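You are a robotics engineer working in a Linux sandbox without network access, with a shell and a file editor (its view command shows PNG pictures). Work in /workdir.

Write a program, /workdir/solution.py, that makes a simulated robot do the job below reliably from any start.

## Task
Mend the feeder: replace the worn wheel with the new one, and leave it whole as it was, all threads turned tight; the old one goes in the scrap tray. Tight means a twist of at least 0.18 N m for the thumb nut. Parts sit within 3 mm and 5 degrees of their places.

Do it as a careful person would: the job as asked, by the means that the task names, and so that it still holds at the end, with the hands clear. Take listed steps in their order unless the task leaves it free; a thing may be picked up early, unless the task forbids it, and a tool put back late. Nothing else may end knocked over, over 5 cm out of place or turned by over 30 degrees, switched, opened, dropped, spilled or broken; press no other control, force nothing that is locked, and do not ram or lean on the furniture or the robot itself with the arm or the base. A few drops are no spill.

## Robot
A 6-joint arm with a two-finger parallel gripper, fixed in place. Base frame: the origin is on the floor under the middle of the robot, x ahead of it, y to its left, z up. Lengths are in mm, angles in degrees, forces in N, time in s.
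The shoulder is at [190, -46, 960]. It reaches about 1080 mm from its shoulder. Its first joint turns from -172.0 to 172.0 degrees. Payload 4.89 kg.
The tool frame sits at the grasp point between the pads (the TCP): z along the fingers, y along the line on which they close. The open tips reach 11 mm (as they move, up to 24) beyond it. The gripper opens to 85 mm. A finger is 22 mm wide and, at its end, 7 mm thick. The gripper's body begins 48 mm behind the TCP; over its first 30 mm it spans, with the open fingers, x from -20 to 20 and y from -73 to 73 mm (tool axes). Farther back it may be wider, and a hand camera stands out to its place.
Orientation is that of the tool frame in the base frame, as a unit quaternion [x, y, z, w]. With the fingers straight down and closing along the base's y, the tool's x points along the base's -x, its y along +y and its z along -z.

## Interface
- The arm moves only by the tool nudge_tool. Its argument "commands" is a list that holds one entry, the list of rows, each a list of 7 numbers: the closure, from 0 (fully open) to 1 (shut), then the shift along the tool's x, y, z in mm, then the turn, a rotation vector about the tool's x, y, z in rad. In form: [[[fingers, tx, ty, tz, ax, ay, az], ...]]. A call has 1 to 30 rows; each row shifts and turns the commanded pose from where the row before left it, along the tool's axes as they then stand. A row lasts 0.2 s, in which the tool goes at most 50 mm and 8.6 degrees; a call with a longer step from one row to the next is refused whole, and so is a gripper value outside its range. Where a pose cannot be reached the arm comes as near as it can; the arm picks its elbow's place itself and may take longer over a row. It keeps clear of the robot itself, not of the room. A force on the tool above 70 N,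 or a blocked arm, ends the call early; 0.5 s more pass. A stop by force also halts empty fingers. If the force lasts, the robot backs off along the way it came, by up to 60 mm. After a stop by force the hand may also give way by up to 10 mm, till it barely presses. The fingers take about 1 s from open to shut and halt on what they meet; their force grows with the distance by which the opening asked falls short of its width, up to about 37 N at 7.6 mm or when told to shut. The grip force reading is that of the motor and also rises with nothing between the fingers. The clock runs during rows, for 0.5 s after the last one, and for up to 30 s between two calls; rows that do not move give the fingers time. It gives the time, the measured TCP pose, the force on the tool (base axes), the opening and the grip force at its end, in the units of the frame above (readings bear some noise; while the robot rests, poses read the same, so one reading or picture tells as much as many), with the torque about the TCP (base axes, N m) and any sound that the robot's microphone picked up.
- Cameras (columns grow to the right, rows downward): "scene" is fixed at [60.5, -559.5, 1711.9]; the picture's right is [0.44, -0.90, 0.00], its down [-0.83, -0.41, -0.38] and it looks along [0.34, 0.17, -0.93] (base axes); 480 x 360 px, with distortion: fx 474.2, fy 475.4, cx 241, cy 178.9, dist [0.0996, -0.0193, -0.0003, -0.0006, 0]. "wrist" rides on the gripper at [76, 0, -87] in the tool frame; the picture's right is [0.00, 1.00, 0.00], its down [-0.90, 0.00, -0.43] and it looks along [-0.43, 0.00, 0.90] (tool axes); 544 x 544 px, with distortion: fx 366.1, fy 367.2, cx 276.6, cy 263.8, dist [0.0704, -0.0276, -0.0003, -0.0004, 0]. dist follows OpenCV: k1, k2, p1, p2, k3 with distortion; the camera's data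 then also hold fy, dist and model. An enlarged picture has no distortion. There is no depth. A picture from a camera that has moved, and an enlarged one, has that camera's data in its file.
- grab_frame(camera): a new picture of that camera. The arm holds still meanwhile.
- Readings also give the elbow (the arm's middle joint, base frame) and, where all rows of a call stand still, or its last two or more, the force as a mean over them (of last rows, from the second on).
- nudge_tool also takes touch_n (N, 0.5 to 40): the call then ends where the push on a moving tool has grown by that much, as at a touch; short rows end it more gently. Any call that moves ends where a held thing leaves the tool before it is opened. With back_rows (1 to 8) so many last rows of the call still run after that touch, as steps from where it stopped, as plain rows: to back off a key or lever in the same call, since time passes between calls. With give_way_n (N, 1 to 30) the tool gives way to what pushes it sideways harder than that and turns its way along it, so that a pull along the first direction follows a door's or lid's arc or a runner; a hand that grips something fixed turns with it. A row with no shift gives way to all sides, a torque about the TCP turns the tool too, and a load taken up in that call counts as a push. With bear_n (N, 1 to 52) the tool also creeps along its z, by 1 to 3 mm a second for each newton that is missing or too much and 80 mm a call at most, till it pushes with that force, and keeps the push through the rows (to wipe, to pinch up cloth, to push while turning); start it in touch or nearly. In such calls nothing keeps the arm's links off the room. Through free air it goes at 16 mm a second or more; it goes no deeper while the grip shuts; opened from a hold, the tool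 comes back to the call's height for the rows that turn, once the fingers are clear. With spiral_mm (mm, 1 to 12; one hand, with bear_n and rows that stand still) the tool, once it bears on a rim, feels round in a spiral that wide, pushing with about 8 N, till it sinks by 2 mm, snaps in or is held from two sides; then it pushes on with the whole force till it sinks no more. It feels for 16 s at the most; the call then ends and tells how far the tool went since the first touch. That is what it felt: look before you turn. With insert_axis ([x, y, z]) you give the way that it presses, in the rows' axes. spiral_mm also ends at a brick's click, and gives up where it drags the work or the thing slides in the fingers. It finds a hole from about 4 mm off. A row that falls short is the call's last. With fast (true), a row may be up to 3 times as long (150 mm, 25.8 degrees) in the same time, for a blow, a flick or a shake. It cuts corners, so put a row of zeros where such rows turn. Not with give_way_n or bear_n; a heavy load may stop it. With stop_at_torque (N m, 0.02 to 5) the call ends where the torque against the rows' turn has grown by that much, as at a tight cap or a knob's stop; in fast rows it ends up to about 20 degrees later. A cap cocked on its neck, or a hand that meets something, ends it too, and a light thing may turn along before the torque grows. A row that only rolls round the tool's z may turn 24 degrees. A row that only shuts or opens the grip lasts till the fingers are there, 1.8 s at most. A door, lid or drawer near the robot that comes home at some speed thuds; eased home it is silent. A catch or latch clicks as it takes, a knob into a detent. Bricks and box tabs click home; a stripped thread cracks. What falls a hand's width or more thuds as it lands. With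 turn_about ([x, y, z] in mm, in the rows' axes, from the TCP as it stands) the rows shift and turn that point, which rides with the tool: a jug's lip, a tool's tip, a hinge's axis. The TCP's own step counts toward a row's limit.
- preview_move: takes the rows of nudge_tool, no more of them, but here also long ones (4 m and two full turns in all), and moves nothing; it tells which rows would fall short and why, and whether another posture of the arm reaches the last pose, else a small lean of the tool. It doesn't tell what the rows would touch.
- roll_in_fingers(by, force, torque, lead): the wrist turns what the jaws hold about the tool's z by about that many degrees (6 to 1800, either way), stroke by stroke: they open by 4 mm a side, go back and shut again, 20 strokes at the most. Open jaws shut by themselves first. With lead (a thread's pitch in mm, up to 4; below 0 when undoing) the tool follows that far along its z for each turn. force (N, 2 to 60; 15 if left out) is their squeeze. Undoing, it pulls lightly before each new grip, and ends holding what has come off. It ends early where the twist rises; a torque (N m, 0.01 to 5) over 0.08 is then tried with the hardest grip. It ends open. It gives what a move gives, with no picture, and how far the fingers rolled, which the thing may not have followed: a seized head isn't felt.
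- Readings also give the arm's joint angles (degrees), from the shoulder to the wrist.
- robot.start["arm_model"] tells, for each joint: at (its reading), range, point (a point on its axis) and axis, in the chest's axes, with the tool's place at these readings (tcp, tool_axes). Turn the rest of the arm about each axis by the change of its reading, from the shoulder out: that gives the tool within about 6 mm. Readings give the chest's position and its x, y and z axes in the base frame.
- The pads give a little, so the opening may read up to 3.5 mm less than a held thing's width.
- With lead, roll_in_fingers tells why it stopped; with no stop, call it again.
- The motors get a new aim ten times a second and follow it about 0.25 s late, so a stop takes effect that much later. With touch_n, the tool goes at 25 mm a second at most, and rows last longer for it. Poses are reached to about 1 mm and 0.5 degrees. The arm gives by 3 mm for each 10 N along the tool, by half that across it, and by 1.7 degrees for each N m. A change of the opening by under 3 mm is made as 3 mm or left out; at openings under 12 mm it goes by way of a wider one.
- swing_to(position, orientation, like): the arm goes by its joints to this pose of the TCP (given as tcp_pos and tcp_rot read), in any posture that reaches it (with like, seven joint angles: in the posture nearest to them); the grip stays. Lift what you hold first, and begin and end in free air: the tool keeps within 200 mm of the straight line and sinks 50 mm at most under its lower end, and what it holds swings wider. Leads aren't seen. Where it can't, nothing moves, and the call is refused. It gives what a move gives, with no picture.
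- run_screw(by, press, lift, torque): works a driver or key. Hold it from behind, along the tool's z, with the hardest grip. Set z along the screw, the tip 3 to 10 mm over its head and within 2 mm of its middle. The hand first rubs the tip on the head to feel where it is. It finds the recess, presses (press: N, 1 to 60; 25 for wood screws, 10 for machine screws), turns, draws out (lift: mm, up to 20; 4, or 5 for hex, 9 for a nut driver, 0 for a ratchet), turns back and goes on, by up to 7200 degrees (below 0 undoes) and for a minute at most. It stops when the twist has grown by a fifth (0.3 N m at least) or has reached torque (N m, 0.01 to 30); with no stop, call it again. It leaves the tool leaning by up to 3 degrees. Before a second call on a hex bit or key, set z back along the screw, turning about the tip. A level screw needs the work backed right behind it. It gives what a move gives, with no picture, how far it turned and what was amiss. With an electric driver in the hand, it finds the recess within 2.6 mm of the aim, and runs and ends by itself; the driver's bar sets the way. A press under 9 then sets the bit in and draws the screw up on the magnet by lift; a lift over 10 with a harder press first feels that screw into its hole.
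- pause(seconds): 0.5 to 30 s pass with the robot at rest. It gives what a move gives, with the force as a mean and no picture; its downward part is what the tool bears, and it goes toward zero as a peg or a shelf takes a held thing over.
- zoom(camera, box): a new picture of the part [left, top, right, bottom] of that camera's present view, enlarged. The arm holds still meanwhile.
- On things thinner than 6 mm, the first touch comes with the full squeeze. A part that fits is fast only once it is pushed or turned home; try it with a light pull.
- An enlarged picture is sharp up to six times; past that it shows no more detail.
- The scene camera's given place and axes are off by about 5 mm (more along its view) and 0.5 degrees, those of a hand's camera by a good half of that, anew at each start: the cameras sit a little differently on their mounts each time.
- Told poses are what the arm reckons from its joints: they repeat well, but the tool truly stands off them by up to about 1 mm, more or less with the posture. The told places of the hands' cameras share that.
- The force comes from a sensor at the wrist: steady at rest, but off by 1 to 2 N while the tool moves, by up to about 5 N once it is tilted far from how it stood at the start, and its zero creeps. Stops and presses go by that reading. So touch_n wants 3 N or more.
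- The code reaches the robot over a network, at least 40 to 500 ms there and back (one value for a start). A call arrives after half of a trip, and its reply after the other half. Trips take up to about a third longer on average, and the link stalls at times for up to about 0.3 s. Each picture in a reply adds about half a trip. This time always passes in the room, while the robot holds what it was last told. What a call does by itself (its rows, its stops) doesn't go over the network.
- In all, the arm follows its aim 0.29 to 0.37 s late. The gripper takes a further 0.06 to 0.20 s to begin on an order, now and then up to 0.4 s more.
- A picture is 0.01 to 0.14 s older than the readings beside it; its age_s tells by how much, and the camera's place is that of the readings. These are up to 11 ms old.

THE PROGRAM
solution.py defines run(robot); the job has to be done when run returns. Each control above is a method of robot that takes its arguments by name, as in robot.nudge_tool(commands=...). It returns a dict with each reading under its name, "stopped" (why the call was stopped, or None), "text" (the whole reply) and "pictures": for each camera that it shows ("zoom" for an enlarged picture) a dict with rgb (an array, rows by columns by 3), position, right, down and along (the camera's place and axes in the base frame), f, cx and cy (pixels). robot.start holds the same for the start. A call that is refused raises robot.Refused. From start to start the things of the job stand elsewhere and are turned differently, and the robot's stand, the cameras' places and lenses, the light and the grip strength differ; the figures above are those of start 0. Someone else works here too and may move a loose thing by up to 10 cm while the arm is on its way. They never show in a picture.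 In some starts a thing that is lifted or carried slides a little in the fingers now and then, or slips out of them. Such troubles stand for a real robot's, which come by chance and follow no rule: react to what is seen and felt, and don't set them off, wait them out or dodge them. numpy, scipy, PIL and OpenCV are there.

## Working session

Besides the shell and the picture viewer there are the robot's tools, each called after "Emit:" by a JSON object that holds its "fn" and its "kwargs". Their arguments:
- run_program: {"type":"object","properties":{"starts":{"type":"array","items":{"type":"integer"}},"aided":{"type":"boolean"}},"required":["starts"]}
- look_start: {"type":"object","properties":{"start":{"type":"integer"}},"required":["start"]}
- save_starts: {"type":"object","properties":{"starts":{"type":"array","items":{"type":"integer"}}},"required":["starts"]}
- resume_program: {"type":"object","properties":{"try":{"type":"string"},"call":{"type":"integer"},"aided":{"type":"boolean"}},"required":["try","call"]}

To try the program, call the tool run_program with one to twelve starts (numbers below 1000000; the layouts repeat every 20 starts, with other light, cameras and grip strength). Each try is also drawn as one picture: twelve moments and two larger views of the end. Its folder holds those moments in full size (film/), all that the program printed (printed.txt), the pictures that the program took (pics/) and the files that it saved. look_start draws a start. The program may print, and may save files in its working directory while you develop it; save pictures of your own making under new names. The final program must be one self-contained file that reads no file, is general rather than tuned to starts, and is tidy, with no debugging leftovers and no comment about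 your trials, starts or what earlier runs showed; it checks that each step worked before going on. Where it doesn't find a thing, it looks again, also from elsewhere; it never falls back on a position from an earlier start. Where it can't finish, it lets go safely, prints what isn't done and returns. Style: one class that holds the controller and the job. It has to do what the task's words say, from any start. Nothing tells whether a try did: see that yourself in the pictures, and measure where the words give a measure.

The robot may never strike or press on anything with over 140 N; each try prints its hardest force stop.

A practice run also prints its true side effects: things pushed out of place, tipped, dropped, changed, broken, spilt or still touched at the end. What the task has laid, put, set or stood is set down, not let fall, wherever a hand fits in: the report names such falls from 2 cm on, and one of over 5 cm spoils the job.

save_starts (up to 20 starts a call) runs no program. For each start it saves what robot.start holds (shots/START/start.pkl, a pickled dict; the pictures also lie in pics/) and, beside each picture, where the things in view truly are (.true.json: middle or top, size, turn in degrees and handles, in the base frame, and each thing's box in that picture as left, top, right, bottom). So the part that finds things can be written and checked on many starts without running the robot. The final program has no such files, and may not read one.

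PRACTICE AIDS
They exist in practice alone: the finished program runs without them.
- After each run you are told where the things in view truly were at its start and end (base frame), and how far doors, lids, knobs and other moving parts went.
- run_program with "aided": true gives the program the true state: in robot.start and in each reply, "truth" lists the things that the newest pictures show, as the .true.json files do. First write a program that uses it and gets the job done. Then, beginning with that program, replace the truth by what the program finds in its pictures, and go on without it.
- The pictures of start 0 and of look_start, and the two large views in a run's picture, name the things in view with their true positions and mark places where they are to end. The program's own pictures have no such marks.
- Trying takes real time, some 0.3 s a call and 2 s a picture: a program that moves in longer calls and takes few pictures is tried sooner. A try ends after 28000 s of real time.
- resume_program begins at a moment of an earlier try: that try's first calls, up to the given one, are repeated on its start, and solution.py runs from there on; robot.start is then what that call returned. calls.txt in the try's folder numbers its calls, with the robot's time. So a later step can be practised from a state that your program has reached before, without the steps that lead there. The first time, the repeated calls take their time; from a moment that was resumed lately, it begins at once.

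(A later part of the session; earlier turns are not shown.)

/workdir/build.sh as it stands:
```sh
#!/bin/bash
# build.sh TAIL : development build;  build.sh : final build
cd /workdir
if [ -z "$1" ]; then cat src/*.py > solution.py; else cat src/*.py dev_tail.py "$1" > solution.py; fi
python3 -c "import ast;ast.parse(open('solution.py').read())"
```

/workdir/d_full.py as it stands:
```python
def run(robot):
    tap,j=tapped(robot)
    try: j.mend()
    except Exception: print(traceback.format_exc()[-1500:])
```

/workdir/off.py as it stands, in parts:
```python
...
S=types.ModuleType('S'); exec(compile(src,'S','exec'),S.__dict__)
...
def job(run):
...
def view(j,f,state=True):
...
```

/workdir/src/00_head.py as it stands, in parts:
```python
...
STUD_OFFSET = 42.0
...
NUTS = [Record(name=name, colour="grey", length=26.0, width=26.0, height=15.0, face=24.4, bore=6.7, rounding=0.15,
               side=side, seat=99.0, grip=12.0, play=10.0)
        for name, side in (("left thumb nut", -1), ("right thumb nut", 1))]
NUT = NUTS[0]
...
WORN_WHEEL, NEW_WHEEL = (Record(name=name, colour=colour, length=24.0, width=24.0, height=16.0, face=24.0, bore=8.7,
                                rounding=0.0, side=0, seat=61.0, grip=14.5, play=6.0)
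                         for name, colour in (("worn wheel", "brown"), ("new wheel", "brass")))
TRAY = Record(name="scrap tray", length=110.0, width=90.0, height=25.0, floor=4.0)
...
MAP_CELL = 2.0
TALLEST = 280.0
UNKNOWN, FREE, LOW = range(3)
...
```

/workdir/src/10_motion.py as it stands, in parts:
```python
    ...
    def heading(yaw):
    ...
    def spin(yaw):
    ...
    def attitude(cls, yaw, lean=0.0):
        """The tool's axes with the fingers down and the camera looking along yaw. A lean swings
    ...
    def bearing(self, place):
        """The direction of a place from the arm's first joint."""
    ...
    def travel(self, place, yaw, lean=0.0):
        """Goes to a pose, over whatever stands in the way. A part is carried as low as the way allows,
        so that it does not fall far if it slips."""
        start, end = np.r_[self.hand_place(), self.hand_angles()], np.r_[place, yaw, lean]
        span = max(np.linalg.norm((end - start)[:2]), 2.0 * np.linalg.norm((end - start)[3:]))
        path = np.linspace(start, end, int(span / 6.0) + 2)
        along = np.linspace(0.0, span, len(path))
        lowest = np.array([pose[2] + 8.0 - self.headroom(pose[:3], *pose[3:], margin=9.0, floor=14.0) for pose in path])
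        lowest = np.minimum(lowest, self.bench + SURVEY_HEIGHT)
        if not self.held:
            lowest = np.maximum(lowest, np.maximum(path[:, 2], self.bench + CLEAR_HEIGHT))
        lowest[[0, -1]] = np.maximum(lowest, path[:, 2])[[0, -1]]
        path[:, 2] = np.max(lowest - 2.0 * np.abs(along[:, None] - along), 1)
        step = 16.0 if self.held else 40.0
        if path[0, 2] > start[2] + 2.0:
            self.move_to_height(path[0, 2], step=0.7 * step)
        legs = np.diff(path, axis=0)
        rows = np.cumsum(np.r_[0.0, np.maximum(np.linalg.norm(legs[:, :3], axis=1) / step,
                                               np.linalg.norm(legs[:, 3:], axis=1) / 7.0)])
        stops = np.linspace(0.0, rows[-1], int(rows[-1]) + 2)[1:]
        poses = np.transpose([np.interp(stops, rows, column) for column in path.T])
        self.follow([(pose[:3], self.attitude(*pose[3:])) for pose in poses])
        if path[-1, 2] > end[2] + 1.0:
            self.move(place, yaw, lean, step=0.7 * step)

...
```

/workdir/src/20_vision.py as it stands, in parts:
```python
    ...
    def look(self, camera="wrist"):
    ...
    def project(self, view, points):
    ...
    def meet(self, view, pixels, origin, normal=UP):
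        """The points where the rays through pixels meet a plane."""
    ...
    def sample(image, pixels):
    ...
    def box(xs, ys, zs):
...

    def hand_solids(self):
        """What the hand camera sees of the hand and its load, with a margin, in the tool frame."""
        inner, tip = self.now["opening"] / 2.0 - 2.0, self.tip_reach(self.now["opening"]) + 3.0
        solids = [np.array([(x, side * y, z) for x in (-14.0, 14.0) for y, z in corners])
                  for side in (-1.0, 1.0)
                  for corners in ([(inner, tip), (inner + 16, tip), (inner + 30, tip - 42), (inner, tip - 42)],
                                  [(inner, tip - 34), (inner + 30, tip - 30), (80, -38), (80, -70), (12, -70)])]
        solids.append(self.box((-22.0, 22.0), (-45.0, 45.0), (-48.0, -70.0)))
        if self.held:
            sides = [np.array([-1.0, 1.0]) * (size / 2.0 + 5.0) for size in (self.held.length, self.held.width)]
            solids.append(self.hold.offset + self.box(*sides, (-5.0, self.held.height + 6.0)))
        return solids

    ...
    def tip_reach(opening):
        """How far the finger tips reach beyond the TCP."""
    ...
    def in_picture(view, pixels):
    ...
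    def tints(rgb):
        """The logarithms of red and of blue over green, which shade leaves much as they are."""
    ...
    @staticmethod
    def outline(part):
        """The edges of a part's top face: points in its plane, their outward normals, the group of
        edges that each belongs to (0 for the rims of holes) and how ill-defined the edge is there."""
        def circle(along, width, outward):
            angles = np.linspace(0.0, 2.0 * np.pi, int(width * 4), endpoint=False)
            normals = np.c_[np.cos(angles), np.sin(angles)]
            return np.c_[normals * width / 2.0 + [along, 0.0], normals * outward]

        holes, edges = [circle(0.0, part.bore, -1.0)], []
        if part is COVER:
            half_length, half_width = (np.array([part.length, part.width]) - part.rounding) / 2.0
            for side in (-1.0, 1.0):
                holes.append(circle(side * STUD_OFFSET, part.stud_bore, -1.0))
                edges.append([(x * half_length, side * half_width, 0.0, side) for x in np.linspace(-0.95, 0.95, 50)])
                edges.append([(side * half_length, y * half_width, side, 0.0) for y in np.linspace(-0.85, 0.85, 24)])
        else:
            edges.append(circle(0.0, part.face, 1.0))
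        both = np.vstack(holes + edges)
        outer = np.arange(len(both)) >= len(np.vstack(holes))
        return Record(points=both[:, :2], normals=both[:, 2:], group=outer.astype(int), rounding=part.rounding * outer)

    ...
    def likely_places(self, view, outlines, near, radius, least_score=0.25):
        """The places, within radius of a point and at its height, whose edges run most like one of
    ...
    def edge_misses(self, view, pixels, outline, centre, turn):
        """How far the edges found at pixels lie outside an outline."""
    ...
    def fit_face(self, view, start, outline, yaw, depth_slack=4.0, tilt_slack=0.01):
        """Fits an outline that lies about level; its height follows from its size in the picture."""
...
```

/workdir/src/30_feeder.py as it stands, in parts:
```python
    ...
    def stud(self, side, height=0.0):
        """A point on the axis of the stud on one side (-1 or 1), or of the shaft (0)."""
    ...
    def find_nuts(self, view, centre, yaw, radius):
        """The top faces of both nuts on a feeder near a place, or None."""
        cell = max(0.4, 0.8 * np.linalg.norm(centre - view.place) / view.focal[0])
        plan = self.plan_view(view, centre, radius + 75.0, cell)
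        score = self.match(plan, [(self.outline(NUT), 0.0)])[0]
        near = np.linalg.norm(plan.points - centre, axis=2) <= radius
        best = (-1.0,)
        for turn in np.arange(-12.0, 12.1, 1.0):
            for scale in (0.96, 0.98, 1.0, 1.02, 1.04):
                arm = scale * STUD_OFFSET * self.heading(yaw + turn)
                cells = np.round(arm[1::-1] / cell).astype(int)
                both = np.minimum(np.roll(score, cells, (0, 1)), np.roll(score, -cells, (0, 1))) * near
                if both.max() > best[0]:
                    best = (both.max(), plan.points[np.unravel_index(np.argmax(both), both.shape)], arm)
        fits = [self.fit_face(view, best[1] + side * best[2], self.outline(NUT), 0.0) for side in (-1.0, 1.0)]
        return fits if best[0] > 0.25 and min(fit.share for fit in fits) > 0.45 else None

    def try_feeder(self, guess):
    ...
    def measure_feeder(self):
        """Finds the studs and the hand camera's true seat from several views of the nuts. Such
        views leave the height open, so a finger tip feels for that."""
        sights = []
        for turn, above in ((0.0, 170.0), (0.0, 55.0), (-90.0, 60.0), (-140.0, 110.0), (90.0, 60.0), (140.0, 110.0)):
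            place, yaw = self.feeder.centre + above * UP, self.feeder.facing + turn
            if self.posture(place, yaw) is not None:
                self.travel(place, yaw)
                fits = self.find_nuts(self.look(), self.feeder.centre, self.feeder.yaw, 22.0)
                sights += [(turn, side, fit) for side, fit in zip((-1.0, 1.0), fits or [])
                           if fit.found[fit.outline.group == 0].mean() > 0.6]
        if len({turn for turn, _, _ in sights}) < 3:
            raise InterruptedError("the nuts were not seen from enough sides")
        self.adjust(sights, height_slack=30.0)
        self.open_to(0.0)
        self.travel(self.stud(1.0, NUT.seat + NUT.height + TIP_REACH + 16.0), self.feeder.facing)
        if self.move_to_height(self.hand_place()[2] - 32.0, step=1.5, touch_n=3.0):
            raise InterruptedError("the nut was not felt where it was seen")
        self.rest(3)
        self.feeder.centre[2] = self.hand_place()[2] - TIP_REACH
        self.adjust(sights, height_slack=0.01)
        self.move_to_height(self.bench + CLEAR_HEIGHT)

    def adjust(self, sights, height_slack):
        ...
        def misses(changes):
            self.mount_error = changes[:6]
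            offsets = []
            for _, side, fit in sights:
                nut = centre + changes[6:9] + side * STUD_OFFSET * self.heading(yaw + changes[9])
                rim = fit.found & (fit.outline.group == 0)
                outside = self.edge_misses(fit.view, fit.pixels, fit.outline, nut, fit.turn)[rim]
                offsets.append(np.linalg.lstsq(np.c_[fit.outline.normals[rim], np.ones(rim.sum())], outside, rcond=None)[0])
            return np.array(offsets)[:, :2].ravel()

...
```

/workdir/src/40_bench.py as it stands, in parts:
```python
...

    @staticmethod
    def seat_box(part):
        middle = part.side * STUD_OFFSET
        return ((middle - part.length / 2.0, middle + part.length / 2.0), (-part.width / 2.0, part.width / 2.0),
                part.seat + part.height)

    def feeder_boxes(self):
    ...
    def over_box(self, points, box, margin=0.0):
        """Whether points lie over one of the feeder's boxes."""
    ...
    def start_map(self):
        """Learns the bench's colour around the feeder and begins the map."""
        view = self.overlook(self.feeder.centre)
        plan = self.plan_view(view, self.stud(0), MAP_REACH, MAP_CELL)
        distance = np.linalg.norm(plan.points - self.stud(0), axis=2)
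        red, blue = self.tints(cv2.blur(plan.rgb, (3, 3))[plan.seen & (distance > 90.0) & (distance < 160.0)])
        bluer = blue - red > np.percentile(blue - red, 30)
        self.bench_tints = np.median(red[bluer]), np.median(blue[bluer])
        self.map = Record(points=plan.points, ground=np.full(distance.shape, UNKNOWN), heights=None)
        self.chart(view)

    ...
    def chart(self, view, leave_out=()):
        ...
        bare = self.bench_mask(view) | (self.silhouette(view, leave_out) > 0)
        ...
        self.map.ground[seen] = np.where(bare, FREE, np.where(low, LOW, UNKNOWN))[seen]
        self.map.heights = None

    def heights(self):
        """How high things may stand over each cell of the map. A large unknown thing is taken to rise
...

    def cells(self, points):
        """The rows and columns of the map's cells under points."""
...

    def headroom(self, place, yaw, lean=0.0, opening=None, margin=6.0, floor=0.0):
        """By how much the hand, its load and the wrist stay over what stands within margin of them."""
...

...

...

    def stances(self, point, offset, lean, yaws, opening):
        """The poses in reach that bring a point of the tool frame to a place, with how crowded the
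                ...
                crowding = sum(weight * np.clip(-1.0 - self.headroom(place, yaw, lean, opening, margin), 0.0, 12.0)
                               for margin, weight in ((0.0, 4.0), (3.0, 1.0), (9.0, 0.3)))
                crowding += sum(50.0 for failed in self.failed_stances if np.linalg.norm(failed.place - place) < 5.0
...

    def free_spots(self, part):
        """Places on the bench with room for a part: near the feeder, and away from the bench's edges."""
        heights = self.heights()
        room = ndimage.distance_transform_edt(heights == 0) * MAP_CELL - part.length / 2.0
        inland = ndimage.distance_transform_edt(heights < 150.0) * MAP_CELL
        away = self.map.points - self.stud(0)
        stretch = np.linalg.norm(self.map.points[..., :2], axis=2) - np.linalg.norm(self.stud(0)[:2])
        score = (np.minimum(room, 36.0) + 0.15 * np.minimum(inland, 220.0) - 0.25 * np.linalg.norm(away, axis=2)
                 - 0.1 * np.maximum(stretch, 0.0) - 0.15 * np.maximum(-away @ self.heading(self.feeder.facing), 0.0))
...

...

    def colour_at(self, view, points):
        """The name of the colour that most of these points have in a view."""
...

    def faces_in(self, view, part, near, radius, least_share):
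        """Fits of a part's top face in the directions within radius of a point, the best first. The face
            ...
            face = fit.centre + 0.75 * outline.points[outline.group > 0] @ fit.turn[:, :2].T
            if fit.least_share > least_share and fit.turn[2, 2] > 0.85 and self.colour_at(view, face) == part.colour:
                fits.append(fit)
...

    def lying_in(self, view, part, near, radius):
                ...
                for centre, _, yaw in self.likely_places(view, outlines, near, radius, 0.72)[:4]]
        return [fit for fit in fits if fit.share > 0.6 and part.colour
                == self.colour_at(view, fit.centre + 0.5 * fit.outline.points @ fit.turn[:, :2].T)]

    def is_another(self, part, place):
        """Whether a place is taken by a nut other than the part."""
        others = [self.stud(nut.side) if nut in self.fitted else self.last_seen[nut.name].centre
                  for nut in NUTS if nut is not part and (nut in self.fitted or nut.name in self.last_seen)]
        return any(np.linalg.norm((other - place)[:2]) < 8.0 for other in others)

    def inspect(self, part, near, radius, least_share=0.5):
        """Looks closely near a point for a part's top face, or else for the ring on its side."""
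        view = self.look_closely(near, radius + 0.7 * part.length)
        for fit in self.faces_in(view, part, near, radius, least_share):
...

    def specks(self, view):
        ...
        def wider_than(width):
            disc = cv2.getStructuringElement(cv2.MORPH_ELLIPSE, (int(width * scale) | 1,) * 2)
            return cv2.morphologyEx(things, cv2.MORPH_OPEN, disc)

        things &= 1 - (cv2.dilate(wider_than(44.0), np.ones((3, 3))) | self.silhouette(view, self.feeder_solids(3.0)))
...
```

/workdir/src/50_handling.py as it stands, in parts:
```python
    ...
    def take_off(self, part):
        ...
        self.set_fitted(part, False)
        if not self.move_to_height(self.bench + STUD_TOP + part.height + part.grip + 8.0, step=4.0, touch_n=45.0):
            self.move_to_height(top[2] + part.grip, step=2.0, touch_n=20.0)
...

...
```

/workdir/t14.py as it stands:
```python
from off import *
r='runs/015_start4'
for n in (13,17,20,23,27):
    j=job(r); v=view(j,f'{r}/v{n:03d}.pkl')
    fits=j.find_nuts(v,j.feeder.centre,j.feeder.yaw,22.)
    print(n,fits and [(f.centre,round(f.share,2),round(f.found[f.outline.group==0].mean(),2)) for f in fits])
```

```bash
cd /workdir; python3 - <<'EOF'
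p='src/40_bench.py'; s=open(p).read()
old=s[s.index("    def heights(self):"):s.index("    def cells(")]
new='''    def heights(self, margin=0):
        """How high things may stand within margin of each cell of the map. Behind the feeder, a large
        unknown thing is taken to rise from its edge as steeply as the leaflet does; before it, such an
        area is the floor beyond the bench."""
        if not self.map.heights:
            feeder = np.max([box[2] * self.over_box(self.map.points, box) for box in self.feeder_boxes()], 0)
            labels, _ = ndimage.label(self.map.ground != UNKNOWN)
            specks = (np.bincount(labels.ravel()) < 1500)[labels]
            unknown = ndimage.grey_opening(((self.map.ground == UNKNOWN) | specks) & (feeder == 0), 2)
            depth = ndimage.distance_transform_edt(unknown) * MAP_CELL
            behind = (self.map.points - self.stud(0)) @ self.heading(self.feeder.facing)
            others = np.minimum(2.2 * depth + np.where(depth > 18.0, 10.0, -30.0), 4.0 * behind + 100.0)
            others = np.clip(others, TRAY.height, TALLEST) * (unknown | (self.map.ground == LOW))
            self.map.heights[0] = np.where(feeder > 0, feeder, others)
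            self.map.inland = ndimage.distance_transform_edt(depth < 60.0) * MAP_CELL
        if margin not in self.map.heights:
            self.map.heights[margin] = cv2.dilate(self.map.heights[0], self.disc(2.0 * margin / MAP_CELL))
        return self.map.heights[margin]

'''
s=s.replace(old,new)
s=s.replace("UNKNOWN), heights=None)","UNKNOWN), heights={}, inland=None)")
s=s.replace("self.map.heights = None","self.map.heights = {}")
old=s[s.index("    def headroom("):s.index("    def stances(")]
new='''    def headroom(self, place, yaw, lean=0.0, opening=None, margin=6, floor=0.0):
        """By how much the hand, its load and the wrist stay over what stands within margin of them,
        and over floor."""
        if self.map is None:
            return np.inf

        def slab(length, width, z, x=0.0):
            return self.box(x + np.linspace(-length, length, int(length / 3.0) + 2),
                            np.linspace(-width, width, int(width / 3.0) + 2), [z])

        opening = self.now["opening"] if opening is None else opening
        half, tip = opening / 2.0, self.tip_reach(opening)
        fingers = [(11.0, half, tip), (11.0, half + 7.0, tip), (11.0, half + 12.0, tip - 24.0),
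                   (14.0, half + 21.0, tip - 35.0), (14.0, half + 31.0, tip - 44.0), (20.0, half + 8.0, tip - 42.0)]
        hand = [self.box(np.linspace(-x, x, 7), (-y, y), [z]) for x, y, z in fingers]
        hand += [slab(14.0, 58.0, tip - 72.0), slab(20.0, 70.0, tip - 90.0), slab(36.0, 26.0, -66.0),
                 slab(22.0, 20.0, -76.0, x=78.0), slab(42.0, 42.0, -120.0), slab(45.0, 45.0, -180.0)]
        if self.held:
            underside = slab(self.held.length / 2.0, self.held.width / 2.0, -self.held.height)
            hand.append(self.hold.offset + underside @ self.attitude(0.0, self.hold.lean))
        turn = self.attitude(yaw, lean)
        wrist = np.vstack([slab(55.0, 55.0, -62.0), slab(55.0, 120.0, -62.0, x=-100.0) - [0.0, 65.0, 0.0]])
        points = place + np.vstack([np.vstack(hand) @ turn.T,
                                    wrist @ self.spin(self.bearing(place)).T - 242.0 * turn[:, 2]])
        return np.min(points[:, 2] - self.bench - np.maximum(self.heights(margin)[self.cells(points)], floor))

'''
s=s.replace(old,new)
s=s.replace("for margin, weight in ((0.0, 4.0), (3.0, 1.0), (9.0, 0.3)))","for margin, weight in ((0, 4.0), (4, 1.0), (10, 0.3)))")
s=s.replace('''        heights = self.heights()
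        room = ndimage.distance_transform_edt(heights == 0) * MAP_CELL - part.length / 2.0
        inland = ndimage.distance_transform_edt(heights < 150.0) * MAP_CELL
''','''        room = ndimage.distance_transform_edt(self.heights() == 0) * MAP_CELL - part.length / 2.0
''')
s=s.replace("0.15 * np.minimum(inland, 220.0)","0.15 * np.minimum(self.map.inland, 220.0)")
s=s.replace('''            disc = cv2.getStructuringElement(cv2.MORPH_ELLIPSE, (int(width * scale) | 1,) * 2)
            return cv2.morphologyEx(things, cv2.MORPH_OPEN, disc)
''','''            return cv2.morphologyEx(things, cv2.MORPH_OPEN, self.disc(width * scale))
''')
open(p,'w').write(s)

p='src/20_vision.py'; s=open(p).read()
s=s.replace('''    def hand_solids(self):''','''    @staticmethod
    def disc(width):
        return cv2.getStructuringElement(cv2.MORPH_ELLIPSE, (int(width) | 1,) * 2)

    def hand_solids(self):''')
s=s.replace('''    def outline(part):
        """The edges of a part's top face: points in its plane, their outward normals, the group of
        edges that each belongs to (0 for the rims of holes) and how ill-defined the edge is there."""''','''    def outline(part, bore_only=False):
        """The edges of a part's top face: points in its plane, their outward normals, the group of
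        edges that each belongs to (0 for the rims of holes) and how ill-defined the edge is there."""''')
s=s.replace('''        else:
            edges.append(circle(0.0, part.face, 1.0))''','''        elif not bore_only:
            edges.append(circle(0.0, part.face, 1.0))''')
open(p,'w').write(s)

p='src/30_feeder.py'; s=open(p).read()
s=s.replace('''                fits = self.find_nuts(self.look(), self.feeder.centre, self.feeder.yaw, 22.0)
                sights += [(turn, side, fit) for side, fit in zip((-1.0, 1.0), fits or [])
                           if fit.found[fit.outline.group == 0].mean() > 0.6]
''','''                bores = self.find_nuts(self.look(), self.feeder.centre, self.feeder.yaw, 22.0)
                sights += [(turn, side, bore) for side, bore in zip((-1.0, 1.0), bores or []) if bore.share > 0.6]
''')
s=s.replace('''        """The top faces of both nuts on a feeder near a place, or None."""''','''        """The rims of both nuts' bores on a feeder near a place, or None."""''')
s=s.replace('''        fits = [self.fit_face(view, best[1] + side * best[2], self.outline(NUT), 0.0) for side in (-1.0, 1.0)]
        return fits if best[0] > 0.25 and min(fit.share for fit in fits) > 0.45 else None
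''','''        faces = [self.fit_face(view, best[1] + side * best[2], self.outline(NUT), 0.0) for side in (-1.0, 1.0)]
        if best[0] < 0.25 or min(face.share for face in faces) < 0.45:
            return None
        starts = [self.meet(view, self.project(view, face.centre), centre) for face in faces]
        return [self.fit_face(view, start, self.outline(NUT, bore_only=True), 0.0) for start in starts]
''')
s=s.replace('''            for _, side, fit in sights:
                nut = centre + changes[6:9] + side * STUD_OFFSET * self.heading(yaw + changes[9])
                rim = fit.found & (fit.outline.group == 0)
                outside = self.edge_misses(fit.view, fit.pixels, fit.outline, nut, fit.turn)[rim]
                offsets.append(np.linalg.lstsq(np.c_[fit.outline.normals[rim], np.ones(rim.sum())], outside, rcond=None)[0])
''','''            for _, side, bore in sights:
                nut = centre + changes[6:9] + side * STUD_OFFSET * self.heading(yaw + changes[9])
                outside = self.edge_misses(bore.view, bore.pixels, bore.outline, nut, bore.turn)
                shift_and_size = np.c_[bore.outline.normals, np.ones(len(outside))]
                offsets.append(np.linalg.lstsq(shift_and_size[bore.found], outside[bore.found], rcond=None)[0])
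''')
open(p,'w').write(s)

p='src/10_motion.py'; s=open(p).read()
s=s.replace("margin=9.0, floor=14.0","margin=10, floor=14.0")
open(p,'w').write(s)
p='src/50_handling.py'; s=open(p).read()
s=s.replace("touch_n=45.0","touch_n=40.0").replace("self.map.heights = None","self.map.heights = {}")
open(p,'w').write(s)
p='src/60_job.py'; s=open(p).read()
s=s.replace("self.map.heights = None","self.map.heights = {}")
open(p,'w').write(s)
s=open('off.py').read().replace("heights=None","heights={},inland=None"); open('off.py','w').write(s)
EOF
python3 t14.py; cat > t16.py <<'EOF'
from off import *
r='runs/015_start15'
j=job(r); v=view(j,r+'/v313.pkl'); near=np.array([312.8,-587.7,756.43]); p=S.NEW_WHEEL; o=j.outline(p)
for st in j.likely_places(v,[(o,0.)],near,8,0.1)[:3]:
    f=j.fit_face(v,*st,0.3); face=f.centre + 0.75 * o.points[o.group > 0] @ f.turn[:, :2].T
    rgb = np.median(j.sample(v.rgb, j.project(v, face[None]))[0], 0)
    print(f.centre,f.share,f.least_share,j.colour_at(v,face),rgb,np.array(j.tints(rgb))-j.bench_tints)
EOF
python3 t16.py; R=runs/015_start15; python3 mont.py m.png 450 3 $R/v313.jpg $R/v328.jpg $R/v334.jpg
```

```text
13 [(array([585.88, 360.81, 835.16]), np.float64(1.0), np.float64(1.0)), (array([680.2 , 361.71, 831.88]), np.float64(1.0), np.float64(1.0))]
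17 [(array([587.2 , 358.04, 853.1 ]), np.float64(1.0), np.float64(1.0)), (array([678.09, 357.77, 853.4 ]), np.float64(1.0), np.float64(1.0))]
20 [(array([586.63, 353.43, 856.7 ]), np.float64(1.0), np.float64(1.0)), (array([673.94, 353.23, 858.34]), np.float64(1.0), np.float64(1.0))]
23 [(array([585.65, 350.07, 842.14]), np.float64(1.0), np.float64(1.0)), (array([678.74, 350.06, 843.63]), np.float64(1.0), np.float64(1.0))]
27 [(array([583.92, 357.2 , 854.35]), np.float64(1.0), np.float64(1.0)), (array([674.56, 356.95, 857.05]), np.float64(1.0), np.float64(1.0))]
[ 312.69 -587.77  756.99] 1.0 1.0 grey [255. 255. 229.] [ 0.1  -0.15]
```

View /workdir/m.png

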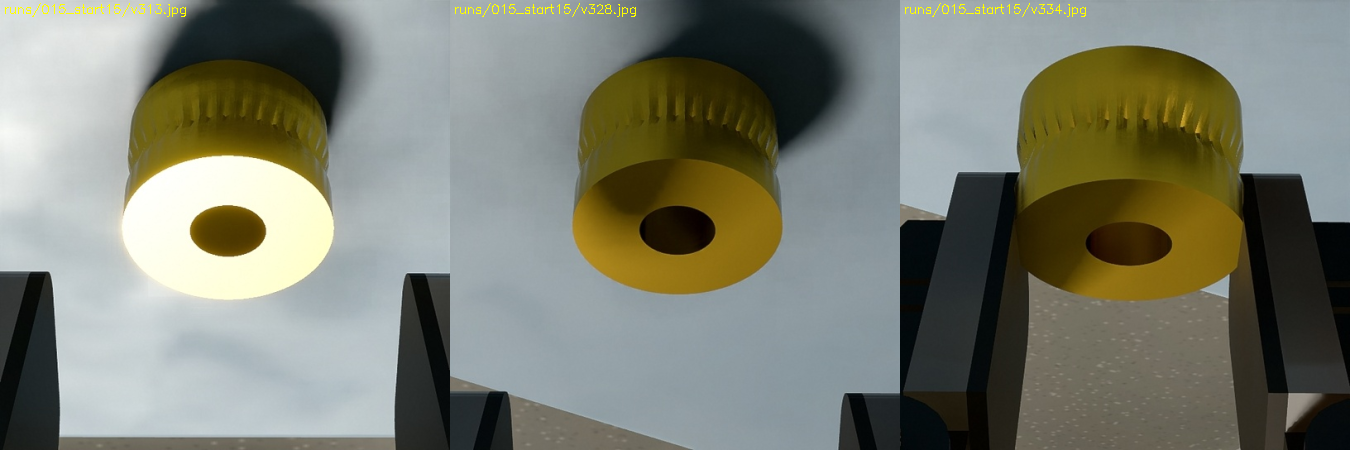

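```bash
cd /workdir; cat > t17.py <<'EOF'
from off import *
import sys
for r in sorted(glob.glob('runs/01[5-9]_*')+glob.glob('runs/0[2-9]*')):
  out={}
  for f in sorted(glob.glob(r+'/v*.pkl')):
    j=job(r); v=view(j,f)
    if j.bench_tints is None or not v.on_hand: continue
    for t in v.truth or []:
        p={'new wheel':S.NEW_WHEEL,'worn wheel':S.WORN_WHEEL}.get(t['name'])
        if not p: continue
        c=np.array(t['centre'],float)+8*S.UP; o=j.outline(p)
        if not j.in_picture(v,j.project(v,c)): continue
        for st in j.likely_places(v,[(o,0.)],c,3,0.7)[:1]:
            face=st[0]+0.75*np.c_[o.points[o.group>0],np.zeros(96)]
            rgb=np.median(j.sample(v.rgb,j.project(v,face[None]))[0],0); a=np.array(j.tints(rgb))-j.bench_tints
            out.setdefault(p.name,[]).append('%.2f/%.1f'%tuple(a))
  for k,x in out.items(): print(r,k,' '.join(x))
EOF
python3 t17.py
```

```text
runs/015_start1 new wheel 0.37/-2.0 0.35/-1.7 0.35/-2.0 0.36/-2.1 0.36/-1.9 0.38/-2.4 0.38/-2.4 0.38/-2.1 0.37/-2.2 0.37/-2.1 0.37/-2.3 0.37/-2.2 0.37/-2.2 0.37/-2.4 0.38/-2.3 0.38/-2.3 0.35/-2.1 0.37/-2.3 0.37/-2.4 0.36/-2.3 0.37/-2.3
runs/015_start1 worn wheel 0.56/-1.5 0.56/-1.5 0.55/-1.5 0.56/-1.5
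runs/015_start15 new wheel 0.33/-1.8 0.34/-1.9 0.28/-0.6 0.33/-1.8 0.34/-2.2 0.34/-2.2 0.34/-2.2 0.34/-2.2 0.34/-2.2 0.10/-0.1 0.34/-2.2 0.34/-2.2 0.34/-2.3 0.34/-1.8 0.34/-2.2
runs/015_start15 worn wheel 0.50/-1.3 0.50/-1.3 0.50/-1.3 0.49/-1.3
runs/015_start8 new wheel 0.35/-1.7 0.33/-1.7 0.36/-1.8 0.37/-1.8 0.36/-1.8 0.38/-2.5 0.38/-2.5 0.37/-2.4 0.39/-2.4 0.38/-2.4 0.38/-2.5 0.37/-2.1 0.37/-2.0
runs/015_start8 worn wheel 0.59/-1.6 0.59/-1.6 0.59/-1.6 0.59/-1.6
```

```bash
cd /workdir; python3 - <<'EOF'
p='src/40_bench.py'; s=open(p).read()
old=s[s.index("    def colour_at("):s.index("    def faces_in(")]
new='''    def has_colour(self, view, points, colour):
        """Whether most of these points have a colour in a view, or are too bright to tell."""
        rgb = np.median(self.sample(view.rgb, self.project(view, points[None]))[0], 0)
        red, blue = np.array(self.tints(rgb)) - self.bench_tints
        if blue - red > 0.4:
            return colour == "blue"
        if rgb.max() > 240.0:
            return colour != "blue"
        if blue > -0.5 and red < 0.55:
            return colour == "grey"
        return colour == ("brass" if red + 0.1 * blue < 0.28 else "brown")

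'''
s=s.replace(old,new)
s=s.replace("self.colour_at(view, face) == part.colour:","self.has_colour(view, face, part.colour):")
s=s.replace('''        return [fit for fit in fits if fit.share > 0.6 and part.colour
                == self.colour_at(view, fit.centre + 0.5 * fit.outline.points @ fit.turn[:, :2].T)]
''','''        return [fit for fit in fits if fit.share > 0.6
                and self.has_colour(view, fit.centre + 0.5 * fit.outline.points @ fit.turn[:, :2].T, part.colour)]
''')
old=s[s.index("    def is_another("):s.index("    def inspect(")]
new='''    def is_another(self, part, place):
        """Whether a place is taken by another part that looks much like this one."""
        alike = [other for other in (*NUTS, WORN_WHEEL, NEW_WHEEL)
                 if other is not part and abs(other.width - part.width) < 3.0]
        taken = [self.stud(other.side) if other in self.fitted else self.last_seen[other.name].centre
                 for other in alike if other in self.fitted or other.name in self.last_seen]
        return any(np.linalg.norm((other - place)[:2]) < 8.0 for other in taken)

'''
s=s.replace(old,new)
open(p,'w').write(s)
EOF
grep -n colour_at src/*; python3 t12.py | tail -18 | cut -c1-100; ./build.sh d_full.py
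```

```text
405 right thumb nut (array([620.2 , 253.57, 756.8 ]), False, np.float64(-0.0), np.float64(0.0)) 0.6
405 spacer bush None 0.2
283 worn wheel (array([496.92, 220.68, 759.85]), False, np.float64(2.7), np.float64(0.0)) 0.5
296 new wheel (array([632.2 , 298.94, 756.12]), False, np.float64(0.0), np.float64(0.0)) 0.3
334 spacer bush (array([539.28, 454.91, 752.81]), False, np.float64(0.3), np.float64(0.0)) 0.1
334 left thumb nut None 0.8
370 cover (array([389.54, 345.26, 747.19]), False, np.float64(179.5), np.float64(0.0)) 1.1
375 cover (array([389.48, 344.46, 747.2 ]), False, np.float64(179.5), np.float64(0.0)) 0.8
397 cover None 0.9
325 new wheel (array([579.59, 354.59, 817.09]), False, np.float64(-0.0), np.float64(0.0)) 0.1
361 spacer bush (array([580.03, 354.88, 830.15]), False, np.float64(0.0), np.float64(0.0)) 0.4
413 left thumb nut None 0.5
445 left thumb nut None 0.2
306 spacer bush (array([ 627.58, -479.86,  749.2 ]), True, np.float64(52.5), np.float64(0.0)) 0.5
306 left thumb nut None 0.5
301 spacer bush None 0.4
314 spacer bush None 0.2
350 spacer bush None 0.2
```

Emit:
{"fn": "run_program", "kwargs": {"starts": [1,15,8,4,10,2], "aided": true}}

```text
start 1: the program ran to its end; ended at 1847 s after 1652 calls; force stops 0; side effects: none; picture: runs/016_start1/film.png
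truly, at the start (base frame, mm): new wheel middle [633.0, 299.0, 748.0], turned -77.0 degrees; feeder cover middle [580.0, 355.0, 835.0], turned 0.0 degrees; thumb nut middle [538.0, 355.0, 846.0], turned 0.0 degrees; thumb nut middle [622.0, 355.0, 846.0], turned 0.0 degrees; worn wheel middle [580.0, 355.0, 809.0], turned 0.0 degrees; scrap tray top [498.0, 220.0, 744.0], turned -11.0 degrees; blue plug middle [55.0, 295.0, 746.0], turned -90.0 degrees; yellow plug middle [123.0, 233.0, 747.0], turned -90.0 degrees; feeder leaflet middle [501.0, 656.0, 873.0], turned -10.0 degrees; insulating tape middle [220.0, 745.0, 749.0], turned 180.0 degrees
truly, at the end (base frame, mm): new wheel middle [580.0, 355.0, 809.0], turned -78.0 degrees; feeder cover middle [580.0, 355.0, 835.0], turned -1.0 degrees; thumb nut middle [538.0, 355.0, 846.0], turned -8.0 degrees; thumb nut middle [622.0, 355.0, 846.0], turned -41.0 degrees; worn wheel middle [498.0, 220.0, 752.0], turned 27.0 degrees; scrap tray top [498.0, 220.0, 744.0], turned -11.0 degrees; scrap tray middle [498.0, 220.0, 752.0], turned -11.0 degrees; feeder leaflet middle [501.0, 656.0, 873.0], turned -10.0 degrees
The left thumb nut is drawn up with 0.25 N m.
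The right thumb nut is drawn up with 0.22 N m.
The feeder is mended.

start 15: the program ran to its end; ended at 4054 s after 2817 calls; force stops 0; side effects: none; picture: runs/016_start15/film.png
truly, at the start (base frame, mm): new wheel middle [312.0, -587.0, 748.0], turned -49.0 degrees; spacer bush middle [455.0, -580.0, 824.0], turned -90.0 degrees; feeder cover middle [455.0, -580.0, 835.0], turned -90.0 degrees; thumb nut middle [455.0, -538.0, 846.0], turned -90.0 degrees; thumb nut middle [455.0, -622.0, 846.0], turned -90.0 degrees; worn wheel middle [455.0, -580.0, 809.0], turned -90.0 degrees; scrap tray top [526.0, -366.0, 744.0], turned -87.0 degrees; yellow plug middle [333.0, -123.0, 747.0], turned -180.0 degrees; blue plug middle [395.0, -54.0, 746.0], turned -180.0 degrees; scrap tray middle [526.0, -366.0, 752.0], turned -87.0 degrees
truly, at the end (base frame, mm): new wheel middle [456.0, -580.0, 809.0], turned -46.0 degrees; spacer bush middle [455.0, -580.0, 824.0], turned -32.0 degrees; feeder cover middle [455.0, -580.0, 835.0], turned -91.0 degrees; thumb nut middle [455.0, -538.0, 846.0], turned -86.0 degrees; thumb nut middle [455.0, -622.0, 846.0], turned -112.0 degrees; worn wheel middle [526.0, -366.0, 752.0], turned -83.0 degrees; scrap tray top [526.0, -366.0, 744.0], turned -87.0 degrees; scrap tray middle [526.0, -366.0, 752.0], turned -87.0 degrees
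Trying again: the new wheel slipped out of the fingers.
Trying again: the left thumb nut did not come tight.
The left thumb nut is drawn up with 0.23 N m.
Trying again: the right thumb nut did not come tight.
The right thumb nut is drawn up with 0.22 N m.
The feeder is mended.

start 8: the program ran to its end; ended at 813 s after 567 calls; force stops 0; side effects: none; picture: runs/016_start8/film.png
truly, at the start (base frame, mm): new wheel middle [504.0, -861.0, 748.0], turned 145.0 degrees; feeder cover middle [405.0, -680.0, 835.0], turned -90.0 degrees; thumb nut middle [405.0, -638.0, 846.0], turned -90.0 degrees; thumb nut middle [405.0, -722.0, 846.0], turned -90.0 degrees; scrap tray top [484.0, -584.0, 744.0], turned 104.0 degrees; wiring chart middle [734.0, 50.0, 873.0], turned -90.0 degrees; insulating tape middle [795.0, -320.0, 749.0], turned 90.0 degrees
truly, at the end (base frame, mm): new wheel middle [405.0, -680.0, 809.0], turned 39.0 degrees; spacer bush middle [405.0, -680.0, 824.0], turned -70.0 degrees; feeder cover middle [406.0, -861.0, 744.0], turned -60.0 degrees; thumb nut middle [375.0, -550.0, 747.0], turned -82.0 degrees; thumb nut middle [505.0, -711.0, 747.0], turned -118.0 degrees; worn wheel middle [483.0, -583.0, 752.0], turned -105.0 degrees; scrap tray top [484.0, -583.0, 744.0], turned 104.0 degrees; scrap tray middle [484.0, -583.0, 752.0], turned 104.0 degrees
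Trying again: the new wheel needed a better grip.
Trying again: the cover is not where it was seen.
Trying again: the cover slipped out of the fingers.
Trying again: the fingers met something on their way down.
Trying again: the cover needed a better grip.
Trying again: the cover needed a better grip.
Trying again: the cover needed a better grip.
Giving up: the cover needed a better grip. Not done: fit the cover; fit the left thumb nut; fit the right thumb nut.

start 4: the program ran to its end; ended at 1585 s after 1270 calls; force stops 0; side effects: none; picture: runs/016_start4/film.png
truly, at the start (base frame, mm): new wheel middle [594.0, 436.0, 748.0], turned -38.0 degrees; feeder cover middle [630.0, 355.0, 835.0], turned 0.0 degrees; thumb nut middle [588.0, 355.0, 846.0], turned 0.0 degrees; thumb nut middle [672.0, 355.0, 846.0], turned 0.0 degrees; worn wheel middle [630.0, 355.0, 809.0], turned 0.0 degrees; scrap tray top [460.0, 310.0, 744.0], turned 134.0 degrees; scrap tray middle [460.0, 310.0, 752.0], turned 134.0 degrees; yellow plug middle [173.0, 233.0, 747.0], turned -90.0 degrees
truly, at the end (base frame, mm): new wheel middle [630.0, 355.0, 809.0], turned -68.0 degrees; feeder cover middle [631.0, 355.0, 835.0], turned -1.0 degrees; thumb nut middle [588.0, 355.0, 846.0], turned 16.0 degrees; thumb nut middle [672.0, 355.0, 846.0], turned 114.0 degrees; worn wheel middle [459.0, 309.0, 752.0], turned -52.0 degrees; scrap tray top [460.0, 310.0, 744.0], turned 134.0 degrees; scrap tray middle [460.0, 310.0, 752.0], turned 134.0 degrees; feeder leaflet middle [665.0, 641.0, 873.0], turned 18.0 degrees
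   [heard] thud 238 369.0 travel<park<put_aside
Trying again: the cover slipped out of the fingers.
The left thumb nut is drawn up with 0.22 N m.
The right thumb nut is drawn up with 0.22 N m.
The feeder is mended.

start 10: the program ran to its end; ended at 2858 s after 2328 calls; force stops 0; side effects: none; picture: runs/016_start10/film.png
truly, at the start (base frame, mm): new wheel middle [515.0, -849.0, 748.0], turned -38.0 degrees; feeder cover middle [505.0, -580.0, 835.0], turned -90.0 degrees; thumb nut middle [505.0, -538.0, 846.0], turned -90.0 degrees; thumb nut middle [505.0, -622.0, 846.0], turned -90.0 degrees; scrap tray top [381.0, -599.0, 744.0], turned 19.0 degrees; scrap tray middle [381.0, -599.0, 752.0], turned 19.0 degrees; yellow plug middle [383.0, -123.0, 747.0], turned -180.0 degrees
truly, at the end (base frame, mm): feeder cover middle [504.0, -579.0, 835.0], turned -90.0 degrees; thumb nut middle [505.0, -538.0, 846.0], turned 165.0 degrees; thumb nut middle [505.0, -622.0, 846.0], turned -94.0 degrees; worn wheel middle [381.0, -598.0, 752.0], turned -106.0 degrees; scrap tray top [381.0, -599.0, 744.0], turned 19.0 degrees; scrap tray middle [381.0, -599.0, 752.0], turned 19.0 degrees; feeder leaflet middle [764.0, -573.0, 873.0], turned -79.0 degrees
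Trying again: the right thumb nut slipped out of the fingers.
Trying again: the new wheel needed a better grip.
The left thumb nut is drawn up with 0.23 N m.
Trying again: the right thumb nut did not come tight.
The right thumb nut is drawn up with 0.24 N m.
The feeder is mended.

start 2: the program ran to its end; ended at 1668 s after 1502 calls; force stops 0; side effects: none; picture: runs/016_start2/film.png
truly, at the start (base frame, mm): new wheel middle [529.0, -624.0, 748.0], turned 140.0 degrees; spacer bush middle [405.0, -580.0, 824.0], turned -90.0 degrees; feeder cover middle [405.0, -580.0, 835.0], turned -90.0 degrees; thumb nut middle [405.0, -538.0, 846.0], turned -90.0 degrees; thumb nut middle [405.0, -622.0, 846.0], turned -90.0 degrees; worn wheel middle [405.0, -580.0, 809.0], turned -90.0 degrees; scrap tray top [407.0, -372.0, 744.0], turned -120.0 degrees
truly, at the end (base frame, mm): feeder cover middle [404.0, -580.0, 835.0], turned -90.0 degrees; thumb nut middle [405.0, -538.0, 846.0], turned -95.0 degrees; thumb nut middle [405.0, -622.0, 846.0], turned 144.0 degrees; worn wheel middle [407.0, -371.0, 752.0], turned -92.0 degrees; scrap tray top [407.0, -372.0, 744.0], turned -120.0 degrees; scrap tray middle [407.0, -372.0, 752.0], turned -120.0 degrees; feeder leaflet middle [669.0, -499.0, 873.0], turned -88.0 degrees
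The left thumb nut is drawn up with 0.23 N m.
The right thumb nut is drawn up with 0.24 N m.
The feeder is mended.
```

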